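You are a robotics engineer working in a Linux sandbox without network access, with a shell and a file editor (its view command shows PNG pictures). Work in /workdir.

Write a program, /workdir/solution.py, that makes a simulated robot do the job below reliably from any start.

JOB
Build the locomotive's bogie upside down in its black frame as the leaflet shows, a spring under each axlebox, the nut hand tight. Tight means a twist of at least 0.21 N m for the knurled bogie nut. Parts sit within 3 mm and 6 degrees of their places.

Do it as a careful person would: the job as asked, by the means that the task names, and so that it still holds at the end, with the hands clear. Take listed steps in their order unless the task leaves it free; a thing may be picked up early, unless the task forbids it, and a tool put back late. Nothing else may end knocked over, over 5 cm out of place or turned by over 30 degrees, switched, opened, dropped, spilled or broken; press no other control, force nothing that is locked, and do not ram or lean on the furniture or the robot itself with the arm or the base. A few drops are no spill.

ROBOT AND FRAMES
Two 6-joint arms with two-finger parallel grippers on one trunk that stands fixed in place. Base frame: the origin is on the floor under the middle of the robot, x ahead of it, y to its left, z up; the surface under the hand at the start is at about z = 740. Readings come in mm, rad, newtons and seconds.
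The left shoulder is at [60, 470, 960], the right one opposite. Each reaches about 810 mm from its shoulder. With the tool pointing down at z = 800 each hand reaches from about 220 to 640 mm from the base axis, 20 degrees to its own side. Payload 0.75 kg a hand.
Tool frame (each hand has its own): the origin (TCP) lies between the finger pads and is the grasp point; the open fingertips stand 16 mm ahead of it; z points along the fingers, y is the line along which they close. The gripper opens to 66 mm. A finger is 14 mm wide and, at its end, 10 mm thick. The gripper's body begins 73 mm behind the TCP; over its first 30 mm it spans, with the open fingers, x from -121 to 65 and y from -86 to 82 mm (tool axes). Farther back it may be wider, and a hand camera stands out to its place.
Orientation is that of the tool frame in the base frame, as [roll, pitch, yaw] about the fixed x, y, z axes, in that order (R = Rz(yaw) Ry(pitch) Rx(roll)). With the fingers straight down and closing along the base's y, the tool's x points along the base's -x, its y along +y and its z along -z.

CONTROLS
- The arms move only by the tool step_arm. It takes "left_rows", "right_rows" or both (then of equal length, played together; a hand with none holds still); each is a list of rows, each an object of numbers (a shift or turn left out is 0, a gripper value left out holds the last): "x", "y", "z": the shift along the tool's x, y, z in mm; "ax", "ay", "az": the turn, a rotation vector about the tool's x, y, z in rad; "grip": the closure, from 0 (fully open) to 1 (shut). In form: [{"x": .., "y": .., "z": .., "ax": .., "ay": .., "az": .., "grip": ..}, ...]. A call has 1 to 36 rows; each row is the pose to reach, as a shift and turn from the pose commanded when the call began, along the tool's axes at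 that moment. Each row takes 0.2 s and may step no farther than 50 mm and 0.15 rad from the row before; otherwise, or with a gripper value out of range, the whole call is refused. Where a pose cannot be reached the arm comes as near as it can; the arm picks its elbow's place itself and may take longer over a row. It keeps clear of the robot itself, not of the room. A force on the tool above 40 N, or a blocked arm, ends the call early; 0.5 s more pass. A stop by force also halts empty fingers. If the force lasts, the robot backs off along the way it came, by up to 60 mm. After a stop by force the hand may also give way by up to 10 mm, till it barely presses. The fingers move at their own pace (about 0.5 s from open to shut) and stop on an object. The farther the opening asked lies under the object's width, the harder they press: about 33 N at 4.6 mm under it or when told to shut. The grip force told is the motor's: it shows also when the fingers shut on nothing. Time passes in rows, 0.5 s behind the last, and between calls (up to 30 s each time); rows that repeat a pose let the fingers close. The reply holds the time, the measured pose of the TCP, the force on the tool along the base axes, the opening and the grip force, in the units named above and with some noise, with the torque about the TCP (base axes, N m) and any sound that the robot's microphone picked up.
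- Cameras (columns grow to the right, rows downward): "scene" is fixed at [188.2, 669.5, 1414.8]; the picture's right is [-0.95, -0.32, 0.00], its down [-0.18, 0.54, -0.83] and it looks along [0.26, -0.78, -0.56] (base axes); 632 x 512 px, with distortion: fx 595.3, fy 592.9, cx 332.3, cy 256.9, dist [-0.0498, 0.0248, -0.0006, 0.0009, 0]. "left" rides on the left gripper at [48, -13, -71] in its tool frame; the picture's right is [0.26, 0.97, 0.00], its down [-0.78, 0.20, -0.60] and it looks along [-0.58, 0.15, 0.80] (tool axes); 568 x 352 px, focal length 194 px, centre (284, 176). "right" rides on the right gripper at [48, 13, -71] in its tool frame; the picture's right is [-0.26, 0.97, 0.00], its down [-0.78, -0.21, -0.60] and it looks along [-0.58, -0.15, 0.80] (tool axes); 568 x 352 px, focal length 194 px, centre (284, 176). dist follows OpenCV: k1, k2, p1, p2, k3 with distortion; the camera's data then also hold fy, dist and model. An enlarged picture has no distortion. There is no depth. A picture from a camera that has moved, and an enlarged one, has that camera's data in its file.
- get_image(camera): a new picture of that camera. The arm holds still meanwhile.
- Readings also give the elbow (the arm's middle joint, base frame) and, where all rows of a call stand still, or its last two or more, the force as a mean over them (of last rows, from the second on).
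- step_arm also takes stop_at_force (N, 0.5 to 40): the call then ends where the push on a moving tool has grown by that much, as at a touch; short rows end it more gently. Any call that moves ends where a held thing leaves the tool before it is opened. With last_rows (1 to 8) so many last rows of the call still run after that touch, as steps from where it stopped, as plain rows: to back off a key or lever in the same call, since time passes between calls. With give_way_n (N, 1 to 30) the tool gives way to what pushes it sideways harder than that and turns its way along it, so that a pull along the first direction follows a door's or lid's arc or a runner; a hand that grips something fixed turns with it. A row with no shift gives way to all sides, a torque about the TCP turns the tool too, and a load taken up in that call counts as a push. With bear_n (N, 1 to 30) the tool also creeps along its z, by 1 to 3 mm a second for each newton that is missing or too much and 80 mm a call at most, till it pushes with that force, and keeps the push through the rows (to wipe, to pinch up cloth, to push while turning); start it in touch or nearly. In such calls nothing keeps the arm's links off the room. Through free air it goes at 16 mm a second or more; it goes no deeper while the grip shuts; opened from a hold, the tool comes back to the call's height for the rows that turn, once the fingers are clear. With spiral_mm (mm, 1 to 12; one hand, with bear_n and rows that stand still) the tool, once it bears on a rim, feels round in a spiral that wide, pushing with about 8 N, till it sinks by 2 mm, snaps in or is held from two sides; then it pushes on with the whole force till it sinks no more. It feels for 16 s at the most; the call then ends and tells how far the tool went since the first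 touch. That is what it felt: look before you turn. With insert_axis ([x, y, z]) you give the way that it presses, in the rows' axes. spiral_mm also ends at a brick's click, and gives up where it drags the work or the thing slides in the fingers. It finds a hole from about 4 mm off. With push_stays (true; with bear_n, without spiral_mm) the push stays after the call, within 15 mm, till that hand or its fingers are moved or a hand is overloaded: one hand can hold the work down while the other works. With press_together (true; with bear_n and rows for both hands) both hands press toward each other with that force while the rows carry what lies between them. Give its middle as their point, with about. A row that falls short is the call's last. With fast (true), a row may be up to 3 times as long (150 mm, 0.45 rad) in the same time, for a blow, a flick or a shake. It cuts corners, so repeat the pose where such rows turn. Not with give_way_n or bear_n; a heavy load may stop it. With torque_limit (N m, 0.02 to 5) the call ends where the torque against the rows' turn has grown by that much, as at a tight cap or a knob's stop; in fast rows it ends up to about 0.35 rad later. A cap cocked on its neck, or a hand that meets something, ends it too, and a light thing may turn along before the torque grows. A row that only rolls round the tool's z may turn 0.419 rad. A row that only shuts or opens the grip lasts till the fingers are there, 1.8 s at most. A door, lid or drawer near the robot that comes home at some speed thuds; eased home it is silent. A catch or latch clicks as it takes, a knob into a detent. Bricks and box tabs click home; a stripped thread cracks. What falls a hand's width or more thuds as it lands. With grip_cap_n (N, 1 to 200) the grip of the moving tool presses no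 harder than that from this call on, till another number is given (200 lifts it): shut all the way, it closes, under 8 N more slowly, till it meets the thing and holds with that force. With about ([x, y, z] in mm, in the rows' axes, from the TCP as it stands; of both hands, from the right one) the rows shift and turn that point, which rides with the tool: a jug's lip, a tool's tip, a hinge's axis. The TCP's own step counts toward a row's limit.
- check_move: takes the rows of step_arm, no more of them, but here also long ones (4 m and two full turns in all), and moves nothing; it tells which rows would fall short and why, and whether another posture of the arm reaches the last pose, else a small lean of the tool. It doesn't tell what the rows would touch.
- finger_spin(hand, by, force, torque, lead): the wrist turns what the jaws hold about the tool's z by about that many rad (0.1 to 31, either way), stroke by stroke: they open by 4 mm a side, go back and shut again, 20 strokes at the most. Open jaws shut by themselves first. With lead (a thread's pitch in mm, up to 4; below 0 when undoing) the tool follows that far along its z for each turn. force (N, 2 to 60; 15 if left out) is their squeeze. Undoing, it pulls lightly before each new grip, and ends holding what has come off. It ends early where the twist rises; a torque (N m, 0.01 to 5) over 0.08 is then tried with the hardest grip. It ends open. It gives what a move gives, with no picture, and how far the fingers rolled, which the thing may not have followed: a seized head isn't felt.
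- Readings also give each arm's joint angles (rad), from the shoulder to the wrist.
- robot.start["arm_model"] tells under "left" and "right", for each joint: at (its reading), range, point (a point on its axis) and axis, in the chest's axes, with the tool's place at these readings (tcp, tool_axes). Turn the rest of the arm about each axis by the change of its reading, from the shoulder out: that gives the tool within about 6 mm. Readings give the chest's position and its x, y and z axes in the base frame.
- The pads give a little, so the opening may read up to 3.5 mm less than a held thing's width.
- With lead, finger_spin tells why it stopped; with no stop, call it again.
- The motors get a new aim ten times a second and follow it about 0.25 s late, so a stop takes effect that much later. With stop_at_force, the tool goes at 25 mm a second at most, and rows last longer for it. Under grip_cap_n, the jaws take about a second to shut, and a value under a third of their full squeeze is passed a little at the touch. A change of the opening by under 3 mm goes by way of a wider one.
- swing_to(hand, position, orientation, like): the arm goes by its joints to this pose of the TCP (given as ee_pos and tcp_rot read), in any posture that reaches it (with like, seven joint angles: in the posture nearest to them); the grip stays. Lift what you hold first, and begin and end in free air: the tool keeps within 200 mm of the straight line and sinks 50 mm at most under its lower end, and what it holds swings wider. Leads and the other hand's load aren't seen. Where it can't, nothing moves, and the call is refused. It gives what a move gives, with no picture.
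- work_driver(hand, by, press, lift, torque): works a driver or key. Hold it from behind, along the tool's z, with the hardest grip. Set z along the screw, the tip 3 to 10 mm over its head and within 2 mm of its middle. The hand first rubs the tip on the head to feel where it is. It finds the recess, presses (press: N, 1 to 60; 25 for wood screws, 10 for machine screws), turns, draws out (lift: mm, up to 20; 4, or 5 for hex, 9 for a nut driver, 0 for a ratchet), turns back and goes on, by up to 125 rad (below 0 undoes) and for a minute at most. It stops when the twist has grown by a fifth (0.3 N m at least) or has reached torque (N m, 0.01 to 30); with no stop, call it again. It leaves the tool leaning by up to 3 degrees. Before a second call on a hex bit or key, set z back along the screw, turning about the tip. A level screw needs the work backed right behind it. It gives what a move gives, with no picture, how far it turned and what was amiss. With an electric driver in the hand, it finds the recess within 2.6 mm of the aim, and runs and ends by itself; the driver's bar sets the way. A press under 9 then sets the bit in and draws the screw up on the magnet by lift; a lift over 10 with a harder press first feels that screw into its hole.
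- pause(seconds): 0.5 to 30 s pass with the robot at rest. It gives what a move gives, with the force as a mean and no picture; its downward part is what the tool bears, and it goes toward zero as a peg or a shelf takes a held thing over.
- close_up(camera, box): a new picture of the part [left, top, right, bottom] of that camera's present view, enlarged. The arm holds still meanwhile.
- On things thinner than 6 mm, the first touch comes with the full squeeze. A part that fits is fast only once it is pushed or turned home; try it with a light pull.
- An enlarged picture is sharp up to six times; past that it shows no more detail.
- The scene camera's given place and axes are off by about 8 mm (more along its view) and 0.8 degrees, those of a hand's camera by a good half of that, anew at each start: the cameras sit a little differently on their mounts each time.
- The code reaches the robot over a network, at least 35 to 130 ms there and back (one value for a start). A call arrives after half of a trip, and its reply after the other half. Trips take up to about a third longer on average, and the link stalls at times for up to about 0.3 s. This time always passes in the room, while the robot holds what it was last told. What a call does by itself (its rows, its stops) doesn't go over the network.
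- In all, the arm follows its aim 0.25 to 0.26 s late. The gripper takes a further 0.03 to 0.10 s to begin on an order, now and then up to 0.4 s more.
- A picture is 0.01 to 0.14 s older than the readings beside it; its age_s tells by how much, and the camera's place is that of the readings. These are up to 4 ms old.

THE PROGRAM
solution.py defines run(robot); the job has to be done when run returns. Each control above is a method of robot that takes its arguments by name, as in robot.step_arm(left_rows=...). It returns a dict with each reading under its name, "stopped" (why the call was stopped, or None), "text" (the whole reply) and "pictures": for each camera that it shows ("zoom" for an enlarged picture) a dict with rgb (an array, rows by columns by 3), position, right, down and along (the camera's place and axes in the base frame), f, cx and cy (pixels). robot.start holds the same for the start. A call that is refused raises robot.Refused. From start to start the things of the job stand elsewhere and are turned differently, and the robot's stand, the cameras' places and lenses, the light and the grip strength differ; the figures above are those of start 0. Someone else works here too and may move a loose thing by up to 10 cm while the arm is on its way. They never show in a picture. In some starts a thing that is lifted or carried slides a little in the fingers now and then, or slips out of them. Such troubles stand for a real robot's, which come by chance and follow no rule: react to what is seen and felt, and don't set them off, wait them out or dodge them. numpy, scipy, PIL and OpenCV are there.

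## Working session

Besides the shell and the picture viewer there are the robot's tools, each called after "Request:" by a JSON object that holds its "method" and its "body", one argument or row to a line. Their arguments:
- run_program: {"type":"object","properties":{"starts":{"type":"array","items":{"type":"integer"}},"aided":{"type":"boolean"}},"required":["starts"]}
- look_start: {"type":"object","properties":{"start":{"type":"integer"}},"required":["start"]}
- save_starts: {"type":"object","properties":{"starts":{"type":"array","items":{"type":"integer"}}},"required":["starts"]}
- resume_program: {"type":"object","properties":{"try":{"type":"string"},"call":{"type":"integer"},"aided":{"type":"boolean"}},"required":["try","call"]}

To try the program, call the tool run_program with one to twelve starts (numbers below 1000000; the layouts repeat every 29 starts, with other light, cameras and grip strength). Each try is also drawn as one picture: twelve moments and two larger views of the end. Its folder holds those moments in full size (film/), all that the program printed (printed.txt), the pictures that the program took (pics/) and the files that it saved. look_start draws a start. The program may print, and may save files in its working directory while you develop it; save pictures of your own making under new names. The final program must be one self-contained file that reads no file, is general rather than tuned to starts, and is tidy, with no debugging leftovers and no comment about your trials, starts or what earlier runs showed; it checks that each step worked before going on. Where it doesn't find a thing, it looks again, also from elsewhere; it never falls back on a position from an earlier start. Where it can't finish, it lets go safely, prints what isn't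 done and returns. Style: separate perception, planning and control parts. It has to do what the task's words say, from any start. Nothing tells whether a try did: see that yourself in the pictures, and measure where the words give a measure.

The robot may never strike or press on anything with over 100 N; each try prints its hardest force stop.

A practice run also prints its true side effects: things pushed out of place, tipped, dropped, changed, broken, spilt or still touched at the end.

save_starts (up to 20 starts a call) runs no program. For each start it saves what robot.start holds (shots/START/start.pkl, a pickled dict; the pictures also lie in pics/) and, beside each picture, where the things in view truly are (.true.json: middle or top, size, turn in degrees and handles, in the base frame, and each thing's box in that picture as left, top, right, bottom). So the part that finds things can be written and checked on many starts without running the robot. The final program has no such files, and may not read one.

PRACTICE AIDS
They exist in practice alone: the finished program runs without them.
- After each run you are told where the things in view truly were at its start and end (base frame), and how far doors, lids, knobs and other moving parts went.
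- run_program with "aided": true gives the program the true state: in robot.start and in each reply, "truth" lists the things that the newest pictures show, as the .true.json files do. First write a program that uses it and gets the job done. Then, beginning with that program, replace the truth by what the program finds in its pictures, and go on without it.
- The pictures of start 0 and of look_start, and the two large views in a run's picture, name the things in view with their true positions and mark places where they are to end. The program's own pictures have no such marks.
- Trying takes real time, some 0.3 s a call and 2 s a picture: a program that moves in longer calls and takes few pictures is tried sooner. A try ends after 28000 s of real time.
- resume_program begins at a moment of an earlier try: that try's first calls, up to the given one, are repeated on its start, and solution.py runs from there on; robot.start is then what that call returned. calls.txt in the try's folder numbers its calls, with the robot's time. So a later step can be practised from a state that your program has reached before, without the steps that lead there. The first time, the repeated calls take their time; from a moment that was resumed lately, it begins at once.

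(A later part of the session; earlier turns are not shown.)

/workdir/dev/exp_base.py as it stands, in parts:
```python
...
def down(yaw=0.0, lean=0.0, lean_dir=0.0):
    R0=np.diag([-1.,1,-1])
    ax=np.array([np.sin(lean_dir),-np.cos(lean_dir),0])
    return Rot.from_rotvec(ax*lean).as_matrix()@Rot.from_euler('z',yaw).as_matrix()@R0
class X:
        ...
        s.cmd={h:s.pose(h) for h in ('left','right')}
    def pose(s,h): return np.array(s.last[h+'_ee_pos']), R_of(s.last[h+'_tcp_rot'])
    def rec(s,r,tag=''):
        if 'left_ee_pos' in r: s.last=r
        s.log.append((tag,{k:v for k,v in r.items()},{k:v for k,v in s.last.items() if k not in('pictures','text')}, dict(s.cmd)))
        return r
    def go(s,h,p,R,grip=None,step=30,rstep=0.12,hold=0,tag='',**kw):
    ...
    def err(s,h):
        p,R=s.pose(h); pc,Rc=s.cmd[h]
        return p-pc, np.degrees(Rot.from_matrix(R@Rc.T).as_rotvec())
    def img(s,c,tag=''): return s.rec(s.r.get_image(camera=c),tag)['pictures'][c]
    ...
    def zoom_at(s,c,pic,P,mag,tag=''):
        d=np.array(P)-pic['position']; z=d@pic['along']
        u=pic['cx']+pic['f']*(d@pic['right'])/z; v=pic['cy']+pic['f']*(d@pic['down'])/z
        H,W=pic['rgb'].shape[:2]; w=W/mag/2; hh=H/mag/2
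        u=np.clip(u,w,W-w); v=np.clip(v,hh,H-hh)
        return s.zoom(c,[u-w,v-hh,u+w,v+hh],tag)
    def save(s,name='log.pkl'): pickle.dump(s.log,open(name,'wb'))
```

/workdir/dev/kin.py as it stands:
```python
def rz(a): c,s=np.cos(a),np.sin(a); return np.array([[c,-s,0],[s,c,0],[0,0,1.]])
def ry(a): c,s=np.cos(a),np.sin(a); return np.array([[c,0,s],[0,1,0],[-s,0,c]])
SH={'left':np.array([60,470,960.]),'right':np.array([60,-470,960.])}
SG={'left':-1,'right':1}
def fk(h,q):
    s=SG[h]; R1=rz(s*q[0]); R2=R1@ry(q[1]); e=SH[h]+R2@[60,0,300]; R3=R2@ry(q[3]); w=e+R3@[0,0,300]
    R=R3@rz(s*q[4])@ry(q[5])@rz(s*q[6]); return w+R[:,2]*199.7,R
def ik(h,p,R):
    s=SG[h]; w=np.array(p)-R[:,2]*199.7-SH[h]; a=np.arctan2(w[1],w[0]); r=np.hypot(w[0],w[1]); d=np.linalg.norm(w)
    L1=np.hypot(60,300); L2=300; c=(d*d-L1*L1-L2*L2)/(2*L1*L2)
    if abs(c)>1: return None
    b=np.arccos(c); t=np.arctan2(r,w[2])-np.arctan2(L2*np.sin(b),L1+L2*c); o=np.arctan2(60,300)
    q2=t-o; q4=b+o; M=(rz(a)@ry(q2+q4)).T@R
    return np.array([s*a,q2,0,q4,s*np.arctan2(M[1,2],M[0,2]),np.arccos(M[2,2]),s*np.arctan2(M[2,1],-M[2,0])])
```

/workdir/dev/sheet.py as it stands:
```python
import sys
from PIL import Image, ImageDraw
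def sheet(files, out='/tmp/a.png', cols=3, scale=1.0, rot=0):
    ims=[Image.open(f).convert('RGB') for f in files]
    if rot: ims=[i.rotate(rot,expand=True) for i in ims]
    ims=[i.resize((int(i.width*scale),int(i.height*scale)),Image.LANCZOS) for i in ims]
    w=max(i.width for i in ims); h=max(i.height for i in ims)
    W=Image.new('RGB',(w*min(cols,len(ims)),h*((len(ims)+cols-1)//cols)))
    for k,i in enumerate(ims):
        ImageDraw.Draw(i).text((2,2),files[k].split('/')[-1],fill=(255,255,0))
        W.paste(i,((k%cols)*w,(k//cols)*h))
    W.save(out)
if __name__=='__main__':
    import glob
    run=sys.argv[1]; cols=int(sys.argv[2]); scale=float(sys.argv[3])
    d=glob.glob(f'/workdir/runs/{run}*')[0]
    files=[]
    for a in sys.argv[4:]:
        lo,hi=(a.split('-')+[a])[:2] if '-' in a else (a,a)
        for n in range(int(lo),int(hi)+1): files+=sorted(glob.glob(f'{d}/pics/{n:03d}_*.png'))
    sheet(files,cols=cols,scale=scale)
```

```bash
mkdir -p /workdir/src; cd /workdir
cat > src/a_geom.py <<'EOF'
import math
import time

import cv2
import numpy as np
from scipy.optimize import least_squares
from scipy.spatial import ConvexHull
from scipy.spatial.transform import Rotation

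# ======================================================================================
# Geometry helpers (mm, rad; a pose is a 4 x 4 matrix)
# ======================================================================================

EX, EY, EZ = np.eye(3)
rad = math.radians


def vec(*values):
    return np.array(values, float)


def norm(v):
    return float(np.linalg.norm(v))


def unit(v):
    v = np.asarray(v, float)
    return v / np.maximum(np.linalg.norm(v, axis=-1, keepdims=True), 1e-12)


def turn(rotvec):
    return cv2.Rodrigues(np.asarray(rotvec, float))[0]


def turn_of(matrix):
    return Rotation.from_matrix(matrix[:3, :3]).as_rotvec()


def rot_x(a):
    c, s = math.cos(a), math.sin(a)
    return np.array([[1, 0, 0], [0, c, -s], [0, s, c]])


def rot_y(a):
    c, s = math.cos(a), math.sin(a)
    return np.array([[c, 0, s], [0, 1, 0], [-s, 0, c]])


def rot_z(a):
    c, s = math.cos(a), math.sin(a)
    return np.array([[c, -s, 0], [s, c, 0], [0, 0, 1]])


def pose(position=(0, 0, 0), rotation=None):
    matrix = np.eye(4)
    matrix[:3, 3] = position
    if rotation is not None:
        matrix[:3, :3] = rotation
    return matrix


def inverse(p):
    return pose(-p[:3, :3].T @ p[:3, 3], p[:3, :3].T)


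def apply(p, points):
    return np.asarray(points, float) @ p[:3, :3].T + p[:3, 3]


def shifted(p, shift):
    return pose(p[:3, 3] + shift, p[:3, :3])


def nudged(p, step):
    """The pose shifted by step[:3] and turned about its own origin by step[3:] (outer axes)."""
    return pose(p[:3, 3] + step[:3], turn(step[3:]) @ p[:3, :3])


def difference(a, b):
    """The step that takes pose b to pose a."""
    return np.r_[a[:3, 3] - b[:3, 3], turn_of(a[:3, :3] @ b[:3, :3].T)]


def blend(a, b, share):
    return nudged(a, share * difference(b, a))


def angle_between(a, b):
    return math.acos(max(-1.0, min(1.0, float(unit(a) @ unit(b)))))


def swing(a, b):
    """The shortest rotation that takes direction a to direction b."""
    axis = np.cross(a, b)
    if norm(axis) < 1e-9:
        axis = np.cross(a, EX if abs(unit(a)[0]) < 0.9 else EY)
    return turn(unit(axis) * angle_between(a, b))


def wrap(angle):
    return (angle + math.pi) % (2 * math.pi) - math.pi


def circle(radius, count):
    a = np.arange(count) * 2 * math.pi / count
    return np.c_[np.cos(a), np.sin(a), np.zeros(count)] * radius


def corners(low, high):
    return np.array([[x, y, z] for x in (low[0], high[0]) for y in (low[1], high[1])
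                     for z in (low[2], high[2])], float)


class Shape:
    """A rigid thing made of convex solids, with the edges that a camera sees on it."""

    SKIN = 0.25

    def __init__(self, spacing):
        self.spacing = spacing
        self.hulls, self.planes, self.barrels = [], [], []
        self.points, self.tangents = np.zeros((0, 3)), np.zeros((0, 3))

    def line(self, a, b):
        a, b = np.asarray(a, float), np.asarray(b, float)
        count = max(1, round(norm(b - a) / self.spacing))
        self.curve(a + np.outer((np.arange(count) + 0.5) / count, b - a), np.tile(b - a, (count, 1)))

    def curve(self, points, tangents):
        self.points = np.vstack([self.points, points])
        self.tangents = np.vstack([self.tangents, unit(tangents)])

    def ring(self, radius, place):
        points = circle(radius, max(12, round(2 * math.pi * radius / self.spacing)))
        self.curve(apply(place, points), np.cross(EZ, points) @ place[:3, :3].T)

    def solid(self, points, edges=True):
        hull = ConvexHull(points)
        self.hulls.append(hull.points[hull.vertices])
        self.planes.append(np.unique(hull.equations.round(6), axis=0))
        for face, neighbours in enumerate(hull.neighbors if edges else ()):
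            for corner, other in enumerate(neighbours):
                if other > face and hull.equations[face, :3] @ hull.equations[other, :3] < 0.95:
                    self.line(*hull.points[np.delete(hull.simplices[face], corner)])

    def box(self, low, high, edges=True):
        self.solid(corners(low, high), edges)

    def lathe(self, profile, place=np.eye(4), rings=None):
        """A convex body of revolution about the z of place; profile lists (radius, z)."""
        self.solid(apply(place, np.vstack([circle(r, 16) + z * EZ for r, z in profile])), edges=False)
        for index in range(len(profile)) if rings is None else rings:
            self.ring(profile[index][0], place @ pose(profile[index][1] * EZ))
        for (r0, z0), (r1, z1) in zip(profile, profile[1:]):
            count = round(abs(z1 - z0) / self.spacing)
            if count and abs(r1 - r0) < 0.2 * abs(z1 - z0):
                share = (np.arange(count) + 0.5) / count
                self.barrels.append((place, r0 + share * (r1 - r0), z0 + share * (z1 - z0)))

    def finish(self):
        """Pack the solids and drop the edges that lie inside the body or flat in its surface."""
        most = max(len(p) for p in self.planes)
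        self.packed = np.array([np.vstack([p] + [p[:1]] * (most - len(p))) for p in self.planes], np.float32)
        self.vertices = np.vstack(self.hulls)
        self.low, self.high = self.vertices.min(0), self.vertices.max(0)
        side = unit(np.cross(self.tangents, vec(0.31, 0.53, 0.79)))
        other = np.cross(self.tangents, side)
        filled = sum((self.distance(self.points + 0.2 * (c * side + s * other)) < 0).astype(int)
                     for c, s, _ in circle(1.0, 24))
        straight = np.abs(self.tangents).max(1) > 0.9999
        keep = (filled < 23) & ~(straight & (abs(filled - 12) <= 1))
        self.points, self.tangents = self.points[keep], self.tangents[keep]
        return self

    def heights(self, points):
        flat = self.packed.reshape(-1, 4)
        values = np.asarray(points, np.float32) @ flat[:, :3].T + flat[:, 3]
        return values.reshape(len(points), *self.packed.shape[:2])

    def distance(self, points):
        """A lower bound of each point's distance from the body (below zero inside)."""
        return self.heights(points).max(2).min(1)

    def hides(self, points, eye, grown=-SKIN):
        """Which of the points the body hides from the eye."""
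        start = self.heights(points) - grown
        slope = self.heights([eye]) - grown - start
        with np.errstate(divide="ignore", invalid="ignore"):
            share = -start / slope
        enter = np.where(slope < 0, share, 0).max(2)
        leave = np.where(slope >= 0, share, 1).min(2)
        return (np.minimum(leave, 1) > np.maximum(enter, 0)).any(1)

    def outline(self, eye):
        """Points and tangents of the edges and contours seen from the eye (own axes)."""
        points, tangents = [self.points], [self.tangents]
        for place, radii, heights in self.barrels:
            local = place[:3, :3].T @ (eye - place[:3, 3])
            reach, bearing = math.hypot(local[0], local[1]), math.atan2(local[1], local[0])
            if reach > 1.05 * radii.max():
                for a in (bearing + np.arccos(radii / reach), bearing - np.arccos(radii / reach)):
                    points.append(apply(place, np.c_[radii * np.cos(a), radii * np.sin(a), heights]))
                    tangents.append(np.tile(place[:3, 2], (len(radii), 1)))
        points, tangents = np.vstack(points), np.vstack(tangents)
        seen = ~self.hides(points, eye)
        return points[seen], tangents[seen]

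EOF
cat > src/c_vision.py <<'EOF'
# ======================================================================================
# Perception: pictures, and fitting a shape's edges to them
# ======================================================================================

class View:
    """One picture, with the pose of its camera (x right, y down, z ahead)."""

    def __init__(self, picture, camera, blur=0.9):
        self.rgb = picture["rgb"]
        self.f, self.centre = picture["f"], vec(picture["cx"], picture["cy"]) - 0.5
        self.size = vec(self.rgb.shape[1], self.rgb.shape[0])
        self.camera = camera
        self.screens = []
        self.tone = cv2.GaussianBlur(np.log(self.rgb.astype(np.float32) + 25), (0, 0), blur)

    @property
    def eye(self):
        return self.camera[:3, 3]

    def local(self, points):
        return (np.asarray(points, float) - self.eye) @ self.camera[:3, :3]

    def project(self, points):
        local = self.local(points)
        return self.centre + self.f * local[..., :2] / np.maximum(local[..., 2:], 1.0)

    def rays(self, pixels):
        flat = (np.asarray(pixels, float) - self.centre) / self.f
        return unit(np.concatenate([flat, np.ones(flat.shape[:-1] + (1,))], -1)) @ self.camera[:3, :3].T

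    def on_level(self, pixels, height):
        rays = self.rays(pixels)
        return self.eye + rays * ((height - self.eye[2]) / np.minimum(rays[..., 2:], -1e-3))

    def sees(self, points, border=3):
        """Which points lie in the picture and behind none of its screens (shape, pose, margin)."""
        pixels = self.project(points)
        seen = (self.local(points)[:, 2] > 5) & ((pixels > border) & (pixels < self.size - 1 - border)).all(1)
        for shape, place, margin in self.screens:
            if seen.any():
                back = inverse(place)
                seen[seen] = ~shape.hides(apply(back, points[seen]), apply(back, self.eye), margin)
        return seen

    def sample(self, image, pixels):
        grid = np.asarray(pixels, np.float32)
        return cv2.remap(image, grid[..., 0], grid[..., 1], cv2.INTER_LINEAR, borderMode=cv2.BORDER_REPLICATE)

    def edges_of(self, shape, place):
        """The shape's visible edge points: in space, in the picture, and their normals there."""
        points, tangents = shape.outline(apply(inverse(place), self.eye))
        points, tangents = apply(place, points), tangents @ place[:3, :3].T
        seen = self.sees(points)
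        points, tangents = points[seen], tangents[seen]
        pixels = self.project(points)
        along = self.project(points + 0.1 * tangents) - pixels
        scale = 0.1 * self.f / self.local(points)[:, 2]
        keep = np.linalg.norm(along, axis=1) > 0.3 * scale
        along = unit(along[keep])
        return points[keep], pixels[keep], np.c_[-along[:, 1], along[:, 0]]

    def contrast(self, pixels, normals, reach):
        """How strongly the picture changes across each edge point, at each offset within reach."""
        offsets = np.arange(-reach - 2, reach + 3)
        line = pixels[:, None] + offsets[None, :, None] * normals[:, None]
        along = 1.5 * np.c_[normals[:, 1], -normals[:, 0]][:, None]
        ahead, behind = self.sample(self.tone, line + along), self.sample(self.tone, line - along)
        profile = (ahead + behind + self.sample(self.tone, line)) / 3
        across = np.linalg.norm(profile[:, 2:] - profile[:, :-2], axis=2) / 2
        lengthwise = np.linalg.norm(ahead - behind, axis=2)[:, 1:-1] / 3
        return np.maximum(across - lengthwise, 0)

    def nearest_edges(self, pixels, normals, reach):
        """For each point, the offset of the likeliest edge along its normal and its weight."""
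        strength = self.contrast(pixels, normals, reach)
        before, here, after = strength[:, :-2], strength[:, 1:-1], strength[:, 2:]
        offsets = np.arange(-reach, reach + 1)
        weight = here ** 2 / (here ** 2 + EDGE_CONTRAST ** 2)
        merit = np.sqrt(here) * weight * (here >= before) * (here > after) * np.exp(-1.5 * (offsets / reach) ** 2)
        rows, best = np.arange(len(pixels)), merit.argmax(1)
        b, h, a = before[rows, best], here[rows, best], after[rows, best]
        fine = np.clip(0.5 * (a - b) / np.maximum(2 * h - a - b, 1e-6), -0.5, 0.5)
        return offsets[best] + fine, weight[rows, best] * (merit[rows, best] > 0)

    def pixel_rates(self, points, normals):
        """How each point's pixel moves along its normal as the point moves in space."""
        local = self.local(points)
        rates = np.c_[normals, -(normals * local[:, :2]).sum(1) / local[:, 2]] * (self.f / local[:, 2:])
        return rates @ self.camera[:3, :3].T


EDGE_CONTRAST = 0.03


def spread(shift, angle):
    """The information matrix of a pose known to these deviations (each a number or three)."""
    return np.diag(1 / np.r_[np.ones(3) * shift, np.ones(3) * angle] ** 2)


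class Fit:
    """A fitted pose, the share of the shape's edges that the pictures bear out, and their number."""

    def __init__(self, place, score, count, information=None):
        self.pose, self.score, self.count, self.information = place, score, count, information


def fit_edges(shape, place, views, prior, reaches=(8, 5, 3, 3, 2), expected=None):
    """Move the shape till its edges lie on those of the views; prior ties it to the expected pose."""
    expected = place if expected is None else expected
    score, count, information = 0.0, 0, np.zeros((6, 6))
    for reach in reaches:
        rates, offsets, weights = [np.zeros((0, 6))], [np.zeros(0)], [np.zeros(0)]
        for view in views:
            points, pixels, normals = view.edges_of(shape, place)
            if len(points):
                offset, weight = view.nearest_edges(pixels, normals, reach)
                rate = view.pixel_rates(points, normals)
                rates.append(np.c_[rate, np.cross(points - place[:3, 3], rate)])
                offsets.append(offset)
                weights.append(weight)
        rates, offsets, weights = np.vstack(rates), np.concatenate(offsets), np.concatenate(weights)
        if len(offsets) < 8:
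            return Fit(place, 0.0, 0, information)
        pull, step = prior @ difference(expected, place), np.zeros(6)
        for width in (0.6 * reach, 0.45 * reach, 0.35 * reach):
            robust = weights / (1 + ((offsets - rates @ step) / width) ** 2) ** 2
            weighted = rates * (robust / (1.5 * max(width, 1.0)) ** 2)[:, None]
            information = weighted.T @ rates
            step = np.linalg.solve(information + prior, weighted.T @ offsets + pull)
        place = nudged(place, step)
        score = float(np.mean(weights * np.exp(-0.5 * ((offsets - rates @ step) / 1.2) ** 2)))
        count = len(offsets)
    return Fit(place, score, count, information)


def slide_search(shape, place, view, reach, most=300):
    """The shape slid across the view, by up to reach pixels, to where most edges bear it out."""
    points, pixels, normals = view.edges_of(shape, place)
    if len(points) < 8:
        return Fit(place, 0.0, 0)
    pick = np.linspace(0, len(points) - 1, min(most, len(points))).astype(int)
    maps = edge_maps(view)
    bins = np.round(np.arctan2(normals[pick, 1], normals[pick, 0]) / math.pi * len(maps)).astype(int) % len(maps)
    reach = min(int(reach), EDGE_MAP_RIM)
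    total = np.zeros((2 * reach + 1, 2 * reach + 1), np.float32)
    for (u, v), index in zip(np.round(pixels[pick]).astype(int) + EDGE_MAP_RIM, bins):
        total += maps[index][v - reach:v + reach + 1, u - reach:u + reach + 1]
    v, u = np.unravel_index(total.argmax(), total.shape)
    middle = points.mean(0)
    ray = view.rays(view.project(middle) + vec(u - reach, v - reach))
    shift = view.eye + ray * norm(middle - view.eye) - middle
    return Fit(shifted(place, shift), float(total[v, u]) / len(pick), len(points))


EDGE_MAP_RIM = 160


def edge_maps(view, count=12):
    """For each edge direction, how near each pixel is to a clear edge of that direction."""
    if not hasattr(view, "maps"):
        gx, gy = cv2.Sobel(view.tone, -1, 1, 0) / 8, cv2.Sobel(view.tone, -1, 0, 1) / 8
        xx, xy, yy = (cv2.GaussianBlur((a * b).sum(2), (0, 0), 0.8) for a, b in ((gx, gx), (gx, gy), (gy, gy)))
        power = np.sqrt((xx - yy) ** 2 + 4 * xy ** 2)
        weight = power / (power + (1.5 * EDGE_CONTRAST) ** 2)
        direction = 0.5 * np.arctan2(2 * xy, xx - yy)
        view.maps = []
        for index in range(count):
            agree = weight * np.exp(-(np.sin(direction - index * math.pi / count) / 0.3) ** 2)
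            agree = cv2.GaussianBlur(cv2.dilate(agree.astype(np.float32), np.ones((3, 3))), (0, 0), 1.0)
            view.maps.append(np.pad(agree, EDGE_MAP_RIM))
    return view.maps

EOF
cat > dev/dv.py <<'EOF'
import pickle, sys, glob, os
from scipy.spatial import cKDTree
np.set_printoptions(precision=2, suppress=True, linewidth=200)
def cam_of(p): return pose(p['position'], Rotation.from_matrix(np.array([p['right'],p['down'],p['along']]).T).as_matrix())
def tool_of(l,h): return pose(l[h+'_ee_pos'], Rotation.from_euler('xyz',l[h+'_tcp_rot']).as_matrix())
def draw(view, items, scale=1, gain=1.0):
    im=cv2.resize(np.clip(255*(view.rgb/255.)**gain,0,255).astype(np.uint8),None,fx=scale,fy=scale,interpolation=cv2.INTER_CUBIC)
    for shape,place in items:
        _,px,n=view.edges_of(shape,place)
        for u,v in (px+0.5)*scale-0.5: cv2.circle(im,(int(round(u*8)),int(round(v*8))),6,(0,255,0),-1,cv2.LINE_AA,3)
    return im
def tile(ims,cols=3,out='/tmp/a.png',labels=None):
    h=max(i.shape[0] for i in ims); w=max(i.shape[1] for i in ims)
    W=np.zeros((h*((len(ims)+cols-1)//cols),w*min(cols,len(ims)),3),np.uint8)
    for k,i in enumerate(ims):
        i=np.ascontiguousarray(i)
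        if i.ndim==2: i=np.dstack([i]*3)
        if labels: cv2.putText(i,str(labels[k]),(3,14),0,0.45,(255,255,0),1)
        W[(k//cols)*h:(k//cols)*h+i.shape[0],(k%cols)*w:(k%cols)*w+i.shape[1]]=i
    cv2.imwrite(out,W[:,:,::-1])
def groups(run):
    L=pickle.load(open(glob.glob(f'/workdir/runs/{run}*')[0]+'/log.pkl','rb')); G=[]
    for i,(t,r,l,c) in enumerate(L):
        for k,p in r['pictures'].items():
            if G and G[-1]['l'] is not None and np.allclose(G[-1]['pics'][0]['position'],p['position'],atol=0.35) and G[-1]['l']['time_s']==l['time_s']: G[-1]['pics'].append(p)
            else: G.append(dict(tag=t,l=l,pics=[p],i=i,hand=k,cmd=c))
    return G
def fit_dims(make, P, free, obs, iters=6, prior=None, reach=(6,4,3,3,3,2,2,2), verbose=True, damp=1.0):
    """obs: list of [views, pose]; refines poses in place and returns dims"""
    P=dict(P); prior=spread(20,0.2) if prior is None else prior
    for it in range(iters):
        S=make(**P); SS=[make(**{**P,k:P[k]+0.05}) for k in free]
        n=len(free); H=np.zeros((n+6*len(obs),)*2); g=np.zeros(len(H)); sc=[]
        for j,o in enumerate(obs):
            f=fit_edges(S,o[1],o[0],prior,reaches=(reach[it],)*2); o[1]=f.pose; sc.append(f.score)
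            for v in o[0]:
                pts,px,nr=v.edges_of(S,o[1])
                if len(pts)<5: continue
                off,w=v.nearest_edges(px,nr,reach[it]); rate=v.pixel_rates(pts,nr)
                back=inverse(o[1]); loc=apply(back,pts); eye=apply(back,v.eye)
                p0,t0=S.outline(eye); t=t0[cKDTree(p0).query(loc)[1]]
                J=np.zeros((len(pts),len(H)))
                feat=lambda p,t: np.c_[p,3*t*t,3*t*np.roll(t,1,1)]
                for k,S2 in enumerate(SS):
                    p2,t2=S2.outline(eye); idx=cKDTree(feat(p2,t2)).query(feat(loc,t))[1]; d=p2[idx]-loc
                    d-=t*(d*t).sum(1,keepdims=True); d[np.linalg.norm(d,axis=1)>0.15]=0
                    J[:,k]=(rate*(d@o[1][:3,:3].T)).sum(1)/0.05
                J[:,n+6*j:n+6*j+6]=np.c_[rate,np.cross(pts-o[1][:3,3],rate)]
                w=w/(1+(off/(0.5*reach[it]))**2)**2
                H+=(J*w[:,None]).T@J; g+=(J*w[:,None]).T@off
            H[n+6*j:n+6*j+6,n+6*j:n+6*j+6]+=prior
        H[:n,:n]+=np.eye(n)*damp
        d=np.linalg.solve(H,g)
        for k,key in enumerate(free): P[key]+=d[k]
        for j,o in enumerate(obs): o[1]=nudged(o[1],d[n+6*j:n+6*j+6])
    sd=np.sqrt(np.diag(np.linalg.inv(H)))
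    if verbose: print('scores',np.array(sc)); print(', '.join('%s=%.2f(%.2f)'%(k,P[k],sd[i]) for i,k in enumerate(free)))
    return P
EOF
cat > dev/m_frame.py <<'EOF'
for f in ('src/a_geom.py','src/c_vision.py','dev/dv.py'): exec(open('/workdir/'+f).read())
def make(L=92,W=36,Wi=24,H=54,s0=49,s1=71,fl=20,e0=84,e1=92,ez0=0,ez1=20,cx=22,cz=25,sr=4,sh=78,px=60,py=30,pr=3.5,ph=6,pt=2.3,dr=3,dh=6,dt=2,st=2.7):
    S=Shape(1.5)
    for s in (1,-1):
        S.box((-L,s*Wi,0),(L,s*W,fl)); S.box((-s0,s*Wi,fl),(s0,s*W,H))
        S.box((s*e0,-Wi,ez0),(s*e1,Wi,ez1))
        S.lathe([(dr,H),(dr,H+dh-2),(dt,H+dh)],pose((0,s*py,0)),rings=[2])
        for t in (1,-1):
            S.box((t*s1,s*Wi,fl),(t*L,s*W,H))
            S.lathe([(pr,fl),(pr,fl+ph-2),(pt,fl+ph)],pose((t*px,s*py,0)),rings=[2])
    S.box((-cx,-Wi,0),(cx,Wi,cz)); S.lathe([(sr,cz),(sr,sh-1.5),(st,sh)],rings=[2])
    return S.finish()
if __name__=='__main__':
    G=groups('004')[:4]; S=make(); T0=pose((499,-334,740),rot_z(rad(-14))); ims=[]; obs=[]
    for g in G:
        vs=[View(p,cam_of(p)) for p in g['pics']]
        best=max((slide_search(S,shifted(pose(T0[:3,3],turn(vs[0].camera[:3,2]*a)@T0[:3,:3]),EZ*dz),vs[0],40) for a in np.radians([-4,-2,0,2,4]) for dz in (-10,0,10)),key=lambda f:f.score)
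        f=fit_edges(S,best.pose,vs[:1],spread(20,0.1),(6,5,4,3,3,3)); f=fit_edges(S,f.pose,vs[:2],spread(20,0.1),(6,5,4,3,3,3))
        print(best.score,f.score,difference(f.pose,T0)*[1,1,1,57,57,57]); obs.append([vs,f.pose])
        ims+=[draw(v,[(S,f.pose)],gain=0.7) for v in vs[1:4]]
    pickle.dump([o[1] for o in obs],open('/tmp/fp.pkl','wb'))
    tile(ims[:9])
EOF
python3 dev/m_frame.py
```

```text
0.7738744099934896 0.7467513512821331 [-0.53 -8.91 -5.6  -2.52  0.16  2.46]
0.6454877726236979 0.5989389187922995 [ 5.45 -8.51 -2.12 -2.4  -0.33  3.04]
0.7187998453776042 0.6069886169051855 [ -5.24  -2.99 -11.81  -2.82  -0.3    3.42]
0.7248572285970052 0.7092509279965425 [ 5.96  2.68 -1.25 -2.96 -0.25  3.64]
```

View /tmp/a.png

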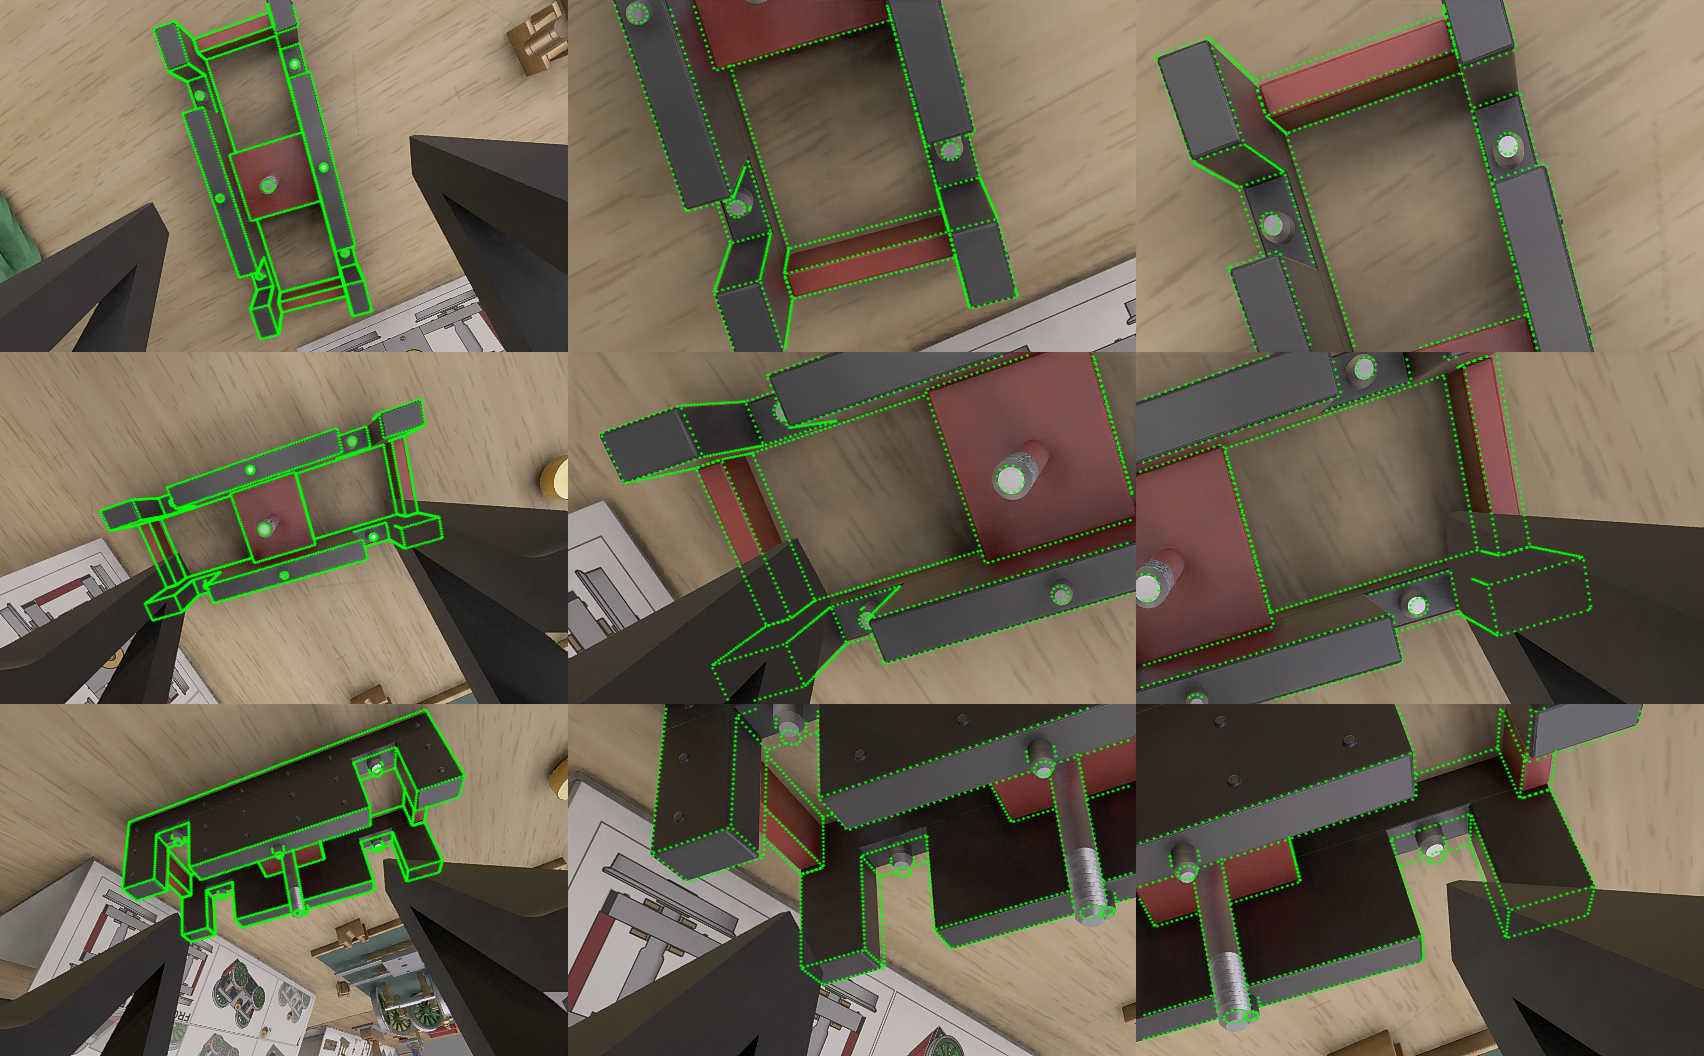

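```bash
cd /workdir; cat > /tmp/t.py <<'EOF'
__name__='x'
exec(open('/workdir/dev/m_frame.py').read())
import inspect
G=groups('004')[:4]; ps=pickle.load(open('/tmp/fp.pkl','rb'))
obs=[[[View(p,cam_of(p)) for p in g['pics'][1:]],T] for g,T in zip(G,ps)]
P={k:v.default for k,v in inspect.signature(make).parameters.items()}
P.update(H=52,fl=16,ez1=24,sh=78,ph=7,dh=7)
P=fit_dims(make,P,'W Wi H s0 s1 fl e0 ez1 cx cz sh px py ph pt dh dt st sr pr dr'.split(),obs,iters=8,reach=(8,8,6,4,3,3,2,2))
S=make(**P); T0=pose((499,-334,740),rot_z(rad(-14)))
for o in obs: print(difference(o[1],T0)*[1,1,1,57,57,57])
tile([draw(obs[2][0][k],[(S,obs[2][1])],gain=0.6,scale=1) for k in (1,2,3)]+[draw(obs[0][0][k],[(S,obs[0][1])],gain=0.6,scale=1) for k in (1,2)]+[draw(obs[3][0][0],[(S,obs[3][1])],gain=0.6,scale=1)],cols=3)
EOF
python3 /tmp/t.py
```

```text
scores [0.8  0.66 0.8  0.83]
W=36.04(0.01), Wi=24.17(0.01), H=51.54(0.05), s0=48.68(0.02), s1=72.00(0.03), fl=13.31(0.06), e0=84.69(0.03), ez1=16.45(0.07), cx=22.07(0.02), cz=21.13(0.06), sh=78.03(0.08), px=60.35(0.03), py=30.20(0.02), ph=7.39(0.07), pt=2.29(0.02), dh=7.37(0.05), dt=1.48(0.02), st=2.60(0.03), sr=4.05(0.02), pr=3.72(0.04), dr=2.62(0.04)
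[-0.18 -9.07 -4.12 -2.52 -0.32  2.52]
[ 5.79 -8.5  -0.17 -2.62 -0.84  3.07]
[-5.07 -2.82 -9.18 -2.73 -0.45  3.38]
[ 7.09  3.12  1.48 -2.34 -0.72  3.66]
```

View /tmp/a.png

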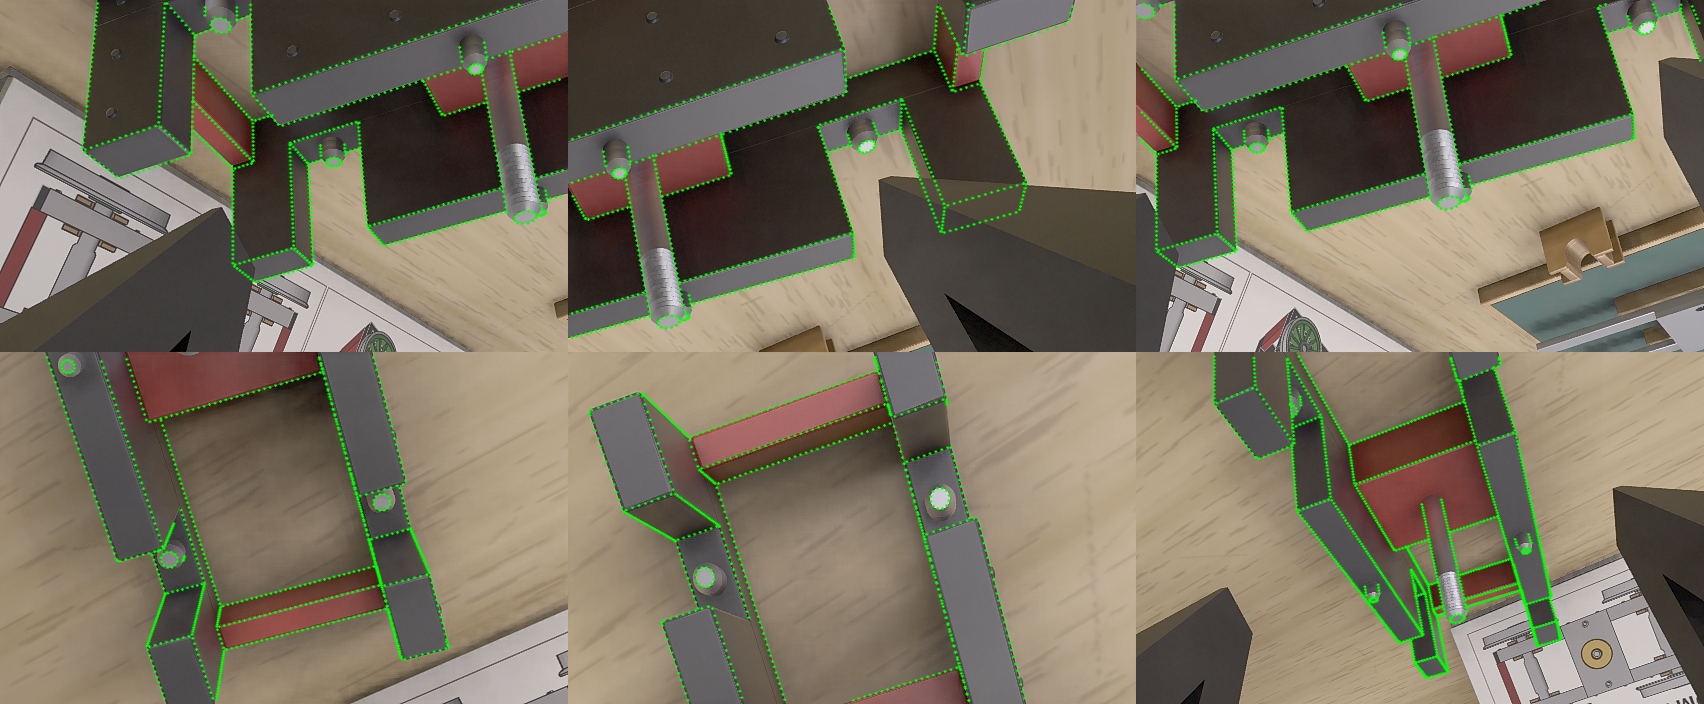

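```bash
cd /workdir; cat > /tmp/e.py <<'EOF'
def run(robot):
    x=X(robot); rng=np.random.default_rng(0)
    tr=[t for t in robot.start['truth'] if 'frame' in t['name']][0]
    C=np.array(tr['centre']); a=np.radians(tr['yaw']); h='right'
    def sync(p,R):
        r=robot.swing_to(hand=h,position=[float(v) for v in p],orientation=[float(v) for v in Rot.from_matrix(R).as_euler('xyz')]); x.cmd[h]=(np.array(p,float),R); x.rec(r,'swing'); return r
    n=0
    while n<26:
        yaw=rng.uniform(-1.8,2.8); lean=rng.uniform(0,0.6); ld=rng.uniform(-3.14,3.14); dist=rng.uniform(200,330)
        R=down(yaw,lean,ld); cam=np.array([48,13,-71.]); d=np.array([-0.40,-0.11,0.91])+np.r_[rng.uniform(-.15,.15,2),0]
        p=C-R@(cam+d*dist); q=ik(h,p,R)
        if q is None or p[2]<880 or p[0]>600 or p[0]<300 or q[5]<0.3 or abs(q[4])>1.5 or abs(q[6])>2.9 or q[3]<0.5 or q[3]>2.3 or q[5]>2.0: continue
        n+=1
        try: r=sync(p,R)
        except robot.Refused as e: print('refused',p,q,e); continue
        print(n,q,*x.err(h),r['time_s'])
        pic=x.img(h,'big'); x.zoom_at(h,pic,C,dist/125,'big')
    p=C+[0,0,110]; R=down(a)
    sync(p+[0,0,40],R); x.go(h,p,R,hold=2); pic=x.img(h,'small')
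    q=ik(h,p,R)
    for j in (0,1,3,4,5,6):
        st=0.008 if j==0 else 0.02
        for k in (1,2,1,0,-1,-2,-1,0):
            qq=q.copy(); qq[j]+=k*st
            x.go(h,*fk(h,qq),hold=1); x.zoom_at(h,pic,C,1.5,'j%d'%j)
    x.save()
EOF
cat dev/exp_base.py dev/kin.py /tmp/e.py > solution.py
```

```text
(no output)
```

Request:
{"method": "run_program", "body": {
  "starts": [0,1],
  "aided": true
}}

```text
start 0: the program ran to its end; ended at 110 s after 177 calls; force stops 0; side effects: none; picture: runs/006_start0/film.png
truly, at the start (base frame, mm): bogie frame middle [499.0, -334.0, 779.0], turned -14.0 degrees; bogie spring middle [357.0, 21.0, 757.0], turned 173.0 degrees; bronze axlebox middle [377.0, 73.0, 761.0], turned -30.0 degrees; bogie spring middle [283.0, 34.0, 746.0], turned -90.0 degrees; bronze axlebox middle [509.0, -159.0, 751.0], turned 3.0 degrees; bogie spring middle [385.0, 112.0, 757.0], turned -91.0 degrees; bronze axlebox middle [587.0, 23.0, 751.0], turned -115.0 degrees; bogie spring middle [283.0, 67.0, 746.0], turned -90.0 degrees; bronze axlebox middle [413.0, 204.0, 761.0], turned 25.0 degrees; wheel set middle [515.0, 220.0, 783.0], turned 138.0 degrees; wheel set middle [495.0, 64.0, 791.0], turned -90.0 degrees; keep plate middle [475.0, -50.0, 764.0], turned 0.0 degrees; thick washer middle [337.0, -45.0, 760.0], turned -90.0 degrees; knurled bogie nut middle [322.0, -259.0, 749.0], turned 37.0 degrees; bogie parts board middle [437.0, 44.0, 766.0], turned -90.0 degrees; whistle disc middle [459.0, 343.0, 758.0], turned -90.0 degrees
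truly, at the end (base frame, mm): bogie frame middle [499.0, -334.0, 779.0], turned -14.0 degrees; bogie spring middle [357.0, 21.0, 757.0], turned 173.0 degrees; bronze axlebox middle [377.0, 73.0, 761.0], turned -30.0 degrees; bogie spring middle [283.0, 34.0, 746.0], turned -90.0 degrees; bronze axlebox middle [509.0, -159.0, 751.0], turned 3.0 degrees; bogie spring middle [385.0, 112.0, 757.0], turned -91.0 degrees; bronze axlebox middle [587.0, 23.0, 751.0], turned -115.0 degrees; bogie spring middle [283.0, 67.0, 746.0], turned -90.0 degrees; bronze axlebox middle [413.0, 204.0, 761.0], turned 25.0 degrees; wheel set middle [515.0, 220.0, 783.0], turned 138.0 degrees; wheel set middle [495.0, 64.0, 791.0], turned -90.0 degrees; keep plate middle [475.0, -50.0, 764.0], turned 0.0 degrees; thick washer middle [337.0, -45.0, 760.0], turned -90.0 degrees; knurled bogie nut middle [322.0, -259.0, 749.0], turned 37.0 degrees; bogie parts board middle [437.0, 44.0, 766.0], turned -90.0 degrees; bogie leaflet middle [725.0, -184.0, 873.0], turned -93.0 degrees
1 [ 0.26  0.62  0.    1.22 -0.    1.46 -0.87] [-3.63 -1.37 -6.77] [-0.31  1.11 -0.38] 1.9
2 [ 0.25  0.4   0.    1.52  0.02  1.21 -1.9 ] [ -3.06  -0.37 -14.58] [-0.58  1.92 -0.17] 3.6
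3 [0.32 0.65 0.   1.14 0.03 1.61 0.74] [-2.42 -2.08 -6.68] [-0.34  0.89  0.15] 6.5
4 [ 0.17  0.53  0.    0.98  0.04  1.85 -0.86] [ -0.36   0.23 -17.93] [-0.65  2.42 -0.27] 8.6
5 [ 0.32  0.42  0.    1.25 -0.12  1.68 -1.05] [ -0.51   1.62 -14.27] [-0.4   1.77 -0.02] 9.8
6 [ 0.12  0.83  0.    0.78  0.29  1.99 -0.26] [-1.57 -2.12 -6.94] [-0.5   0.96  0.19] 11.3
7 [ 0.35 -0.09  0.    1.92 -0.19  1.21 -0.53] [-0.21 -0.41 -7.98] [-0.16  1.62 -0.38] 13.5
8 [0.   0.64 0.   1.2  0.49 1.44 1.32] [-3.71 -0.91 -7.61] [-0.35  0.8   0.36] 15.8
9 [ 0.62  0.16  0.    1.65 -0.08  1.27  0.89] [ -0.37   0.54 -11.85] [-0.86  1.77 -0.44] 17.4
10 [ 0.38  0.27  0.    1.54 -0.02  1.45  0.32] [-2.9  -1.69 -5.37] [-0.56  0.72 -0.19] 18.8
11 [ 0.02  0.52  0.    1.27  0.28  1.37 -2.6 ] [-4.71 -0.53 -7.22] [-0.39  1.33 -0.15] 21.9
12 [-0.17 -0.17  0.    2.16  0.48  1.16 -0.47] [-0.94 -0.13 -5.73] [0.01 1.13 0.67] 24.4
13 [ 0.56  0.7   0.    0.95 -0.5   1.74 -1.35] [-2.53 -0.77 -7.39] [-0.22  1.07 -0.33] 26.6
14 [0.17 0.23 0.   1.9  0.37 0.67 1.53] [ -3.69  -0.46 -13.69] [-0.68  1.6   0.28] 29.7
15 [ 0.15  0.57  0.    1.31  0.17  1.52 -1.57] [-3.47  0.5  -5.66] [-0.25  0.72 -0.08] 32.9
16 [0.35 0.5  0.   1.17 0.14 1.69 0.57] [ -2.19  -1.96 -17.99] [-0.93  2.48  0.1 ] 35.4
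17 [ 0.26  0.58  0.    1.18 -0.07  1.5  -2.01] [-2.13  1.52 -4.61] [-0.08  0.56 -0.14] 38.2
18 [ 0.49  0.44  0.    1.39 -0.33  1.4  -1.36] [ -1.85   0.45 -15.48] [-0.64  2.   -0.02] 39.6
19 [ 0.14  0.1   0.    1.83  0.05  1.   -2.5 ] [ -0.85  -0.7  -10.86] [-0.3   1.77  0.19] 41.4
20 [ 0.17  0.53  0.    1.36  0.07  1.29 -2.39] [-4.19 -2.2  -6.69] [-0.27  0.76  0.07] 42.9
21 [-0.21  0.4   0.    1.74  0.57  1.29 -0.9 ] [ -2.91  -0.08 -12.02] [-0.24  1.69  0.4 ] 44.9
22 [ 0.33  0.17  0.    1.49 -0.3   1.41 -1.88] [ -1.39   0.08 -16.85] [-0.31  2.1  -0.43] 46.8
23 [-0.18  0.11  0.    1.82  0.52  1.1  -2.64] [ -1.35  -0.15 -11.63] [-0.05  1.7   0.28] 48.7
24 [ 0.24  0.43  0.    1.26 -0.09  1.57 -1.91] [-2.87  0.43 -6.36] [0.22 0.76 0.51] 50.3
25 [ 0.19  0.13  0.    1.74  0.02  1.32 -0.43] [-1.07  0.16 -9.75] [-0.44  1.65  0.6 ] 52.4
26 [ 0.46  0.39  0.    1.55 -0.38  1.23 -2.11] [-4.44 -2.75 -5.99] [-0.18  1.17 -0.57] 54.5

start 1: the program ran to its end; ended at 118 s after 177 calls; force stops 0; side effects: none; picture: runs/006_start1/film.png
truly, at the start (base frame, mm): bogie frame middle [538.0, -312.0, 779.0], turned -115.0 degrees; bogie spring middle [619.0, 85.0, 757.0], turned 116.0 degrees; bronze axlebox middle [397.0, 54.0, 761.0], turned -69.0 degrees; bogie spring middle [346.0, 20.0, 747.0], turned -72.0 degrees; bronze axlebox middle [450.0, 248.0, 749.0], turned -171.0 degrees; bogie spring middle [525.0, -142.0, 747.0], turned 34.0 degrees; bronze axlebox middle [333.0, 136.0, 751.0], turned 109.0 degrees; bogie spring middle [579.0, -166.0, 747.0], turned -35.0 degrees; bronze axlebox middle [395.0, 99.0, 761.0], turned -168.0 degrees; wheel set middle [545.0, 170.0, 791.0], turned -90.0 degrees; wheel set middle [545.0, 65.0, 791.0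], turned -90.0 degrees; keep plate middle [525.0, -50.0, 764.0], turned 0.0 degrees; thick washer middle [387.0, -45.0, 760.0], turned -90.0 degrees; knurled bogie nut middle [347.0, -176.0, 749.0], turned 84.0 degrees; bogie parts board middle [487.0, 45.0, 766.0], turned -90.0 degrees; whistle disc middle [509.0, 343.0, 758.0], turned -90.0 degrees
truly, at the end (base frame, mm): bogie frame middle [538.0, -312.0, 779.0], turned -115.0 degrees; bogie spring middle [619.0, 85.0, 757.0], turned 116.0 degrees; bronze axlebox middle [397.0, 54.0, 761.0], turned -69.0 degrees; bogie spring middle [346.0, 20.0, 747.0], turned -72.0 degrees; bronze axlebox middle [450.0, 248.0, 749.0], turned -171.0 degrees; bronze axlebox middle [333.0, 136.0, 751.0], turned 109.0 degrees; bronze axlebox middle [395.0, 99.0, 761.0], turned -168.0 degrees; wheel set middle [545.0, 170.0, 791.0], turned -90.0 degrees; wheel set middle [545.0, 65.0, 791.0], turned -90.0 degrees; keep plate middle [525.0, -50.0, 764.0], turned 0.0 degrees; thick washer middle [387.0, -45.0, 760.0], turned -90.0 degrees; knurled bogie nut middle [347.0, -176.0, 749.0], turned 84.0 degrees; bogie leaflet middle [779.0, -193.0, 873.0], turned -87.0 degrees; bogie parts board middle [487.0, 45.0, 766.0], turned -90.0 degrees; green t-shirt middle [507.0, -609.0, 773.0]; whistle disc middle [509.0, 343.0, 758.0], turned -90.0 degrees
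1 [ 0.28  0.81  0.    0.89  0.    1.61 -0.85] [-4.83 -1.27 -6.77] [-0.57  1.23 -0.21] 2.1
2 [ 0.45 -0.24  0.    2.3  -0.12  0.65 -0.47] [-0.87 -0.85 -6.41] [-0.65  1.18 -0.08] 4.7
3 [ 0.27  0.54  0.    1.28  0.02  1.31 -1.88] [-3.96 -1.67 -7.38] [-0.28  0.82 -0.13] 6.9
4 [0.33 0.86 0.   0.75 0.04 1.78 0.76] [-1.82 -2.38 -8.18] [-0.33  0.76  0.13] 10.0
5 [ 0.33  0.6   0.    0.94 -0.12  1.8  -1.05] [  1.49   0.12 -17.67] [-0.39  1.77 -0.48] 12.4
6 [ 0.37  0.05  0.    1.75 -0.19  1.24 -0.51] [-0.41 -0.61 -9.78] [-0.47  1.7  -0.15] 14.3
7 [0.04 0.81 0.   0.89 0.49 1.54 1.42] [-3.31 -1.21 -8.81] [-0.61  1.02  0.15] 16.7
8 [ 0.61  0.31  0.    1.44 -0.07  1.33  0.88] [ -0.67   1.04 -13.85] [-0.79  1.81 -0.26] 18.4
9 [ 0.39  0.42  0.    1.31 -0.02  1.53  0.33] [-1.9  -1.79 -6.37] [-0.63  0.95 -0.24] 19.8
10 [ 0.06  0.68  0.    0.99  0.28  1.48 -2.53] [-4.71  0.47 -7.52] [-0.17  1.46 -0.06] 22.9
11 [-0.08 -0.05  0.    2.03  0.48  1.13 -0.39] [-1.24  0.07 -7.63] [-0.02  1.48  0.67] 25.5
12 [0.2  0.35 0.   1.71 0.32 0.72 1.61] [-6.29 -1.46 -7.69] [-0.39  1.55  0.27] 28.0
13 [ 0.18  0.73  0.    1.02  0.18  1.64 -1.51] [-3.27  0.4  -6.76] [-0.26  0.83 -0.29] 31.3
14 [0.36 0.7  0.   0.82 0.14 1.83 0.6 ] [ -1.19  -1.46 -21.29] [-0.9   2.6   0.22] 33.9
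15 [ 0.28  0.78  0.    0.83 -0.07  1.66 -2.  ] [-2.03  1.32 -6.01] [0.06 0.92 0.09] 36.9
16 [ 0.5   0.6   0.    1.12 -0.33  1.51 -1.4 ] [ -2.25   1.75 -18.28] [-0.75  2.42  0.18] 38.4
17 [ 0.18  0.23  0.    1.66  0.04  1.04 -2.45] [ -1.45  -0.   -13.26] [-0.44  1.99  0.16] 40.1
18 [ 0.2   0.69  0.    1.08  0.07  1.41 -2.36] [-3.09 -2.1  -7.79] [-0.52  0.79  0.15] 41.8
19 [-0.14  0.5   0.    1.57  0.58  1.32 -0.81] [ -3.11  -0.48 -13.82] [0.12 1.72 0.51] 44.0
20 [ 0.35  0.33  0.    1.26 -0.3   1.48 -1.89] [ -1.09   1.18 -19.15] [-0.2   2.41 -0.07] 46.0
21 [-0.11  0.22  0.    1.66  0.5   1.11 -2.55] [ -1.55  -0.85 -13.43] [-0.04  1.86  0.3 ] 47.9
22 [ 0.27  0.61  0.    0.96 -0.09  1.7  -1.9 ] [-2.27  0.33 -7.56] [0.13 0.91 0.28] 49.8
23 [ 0.22  0.26  0.    1.55  0.02  1.37 -0.39] [ -1.37   0.46 -12.15] [-0.55  2.    0.48] 52.0
24 [ 0.47  0.54  0.    1.3  -0.37  1.33 -2.14] [-4.84 -1.95 -6.99] [-0.06  1.43 -0.45] 54.3
25 [ 0.18  0.94  0.    0.65  0.15  1.88 -0.66] [-2.52 -0.87 -8.05] [-0.36  0.77 -0.03] 56.4
26 [ 0.07  0.78  0.    0.68  0.17  1.9  -2.11] [  0.5   -0.03 -20.03] [-0.28  2.1  -0.14] 58.5
```

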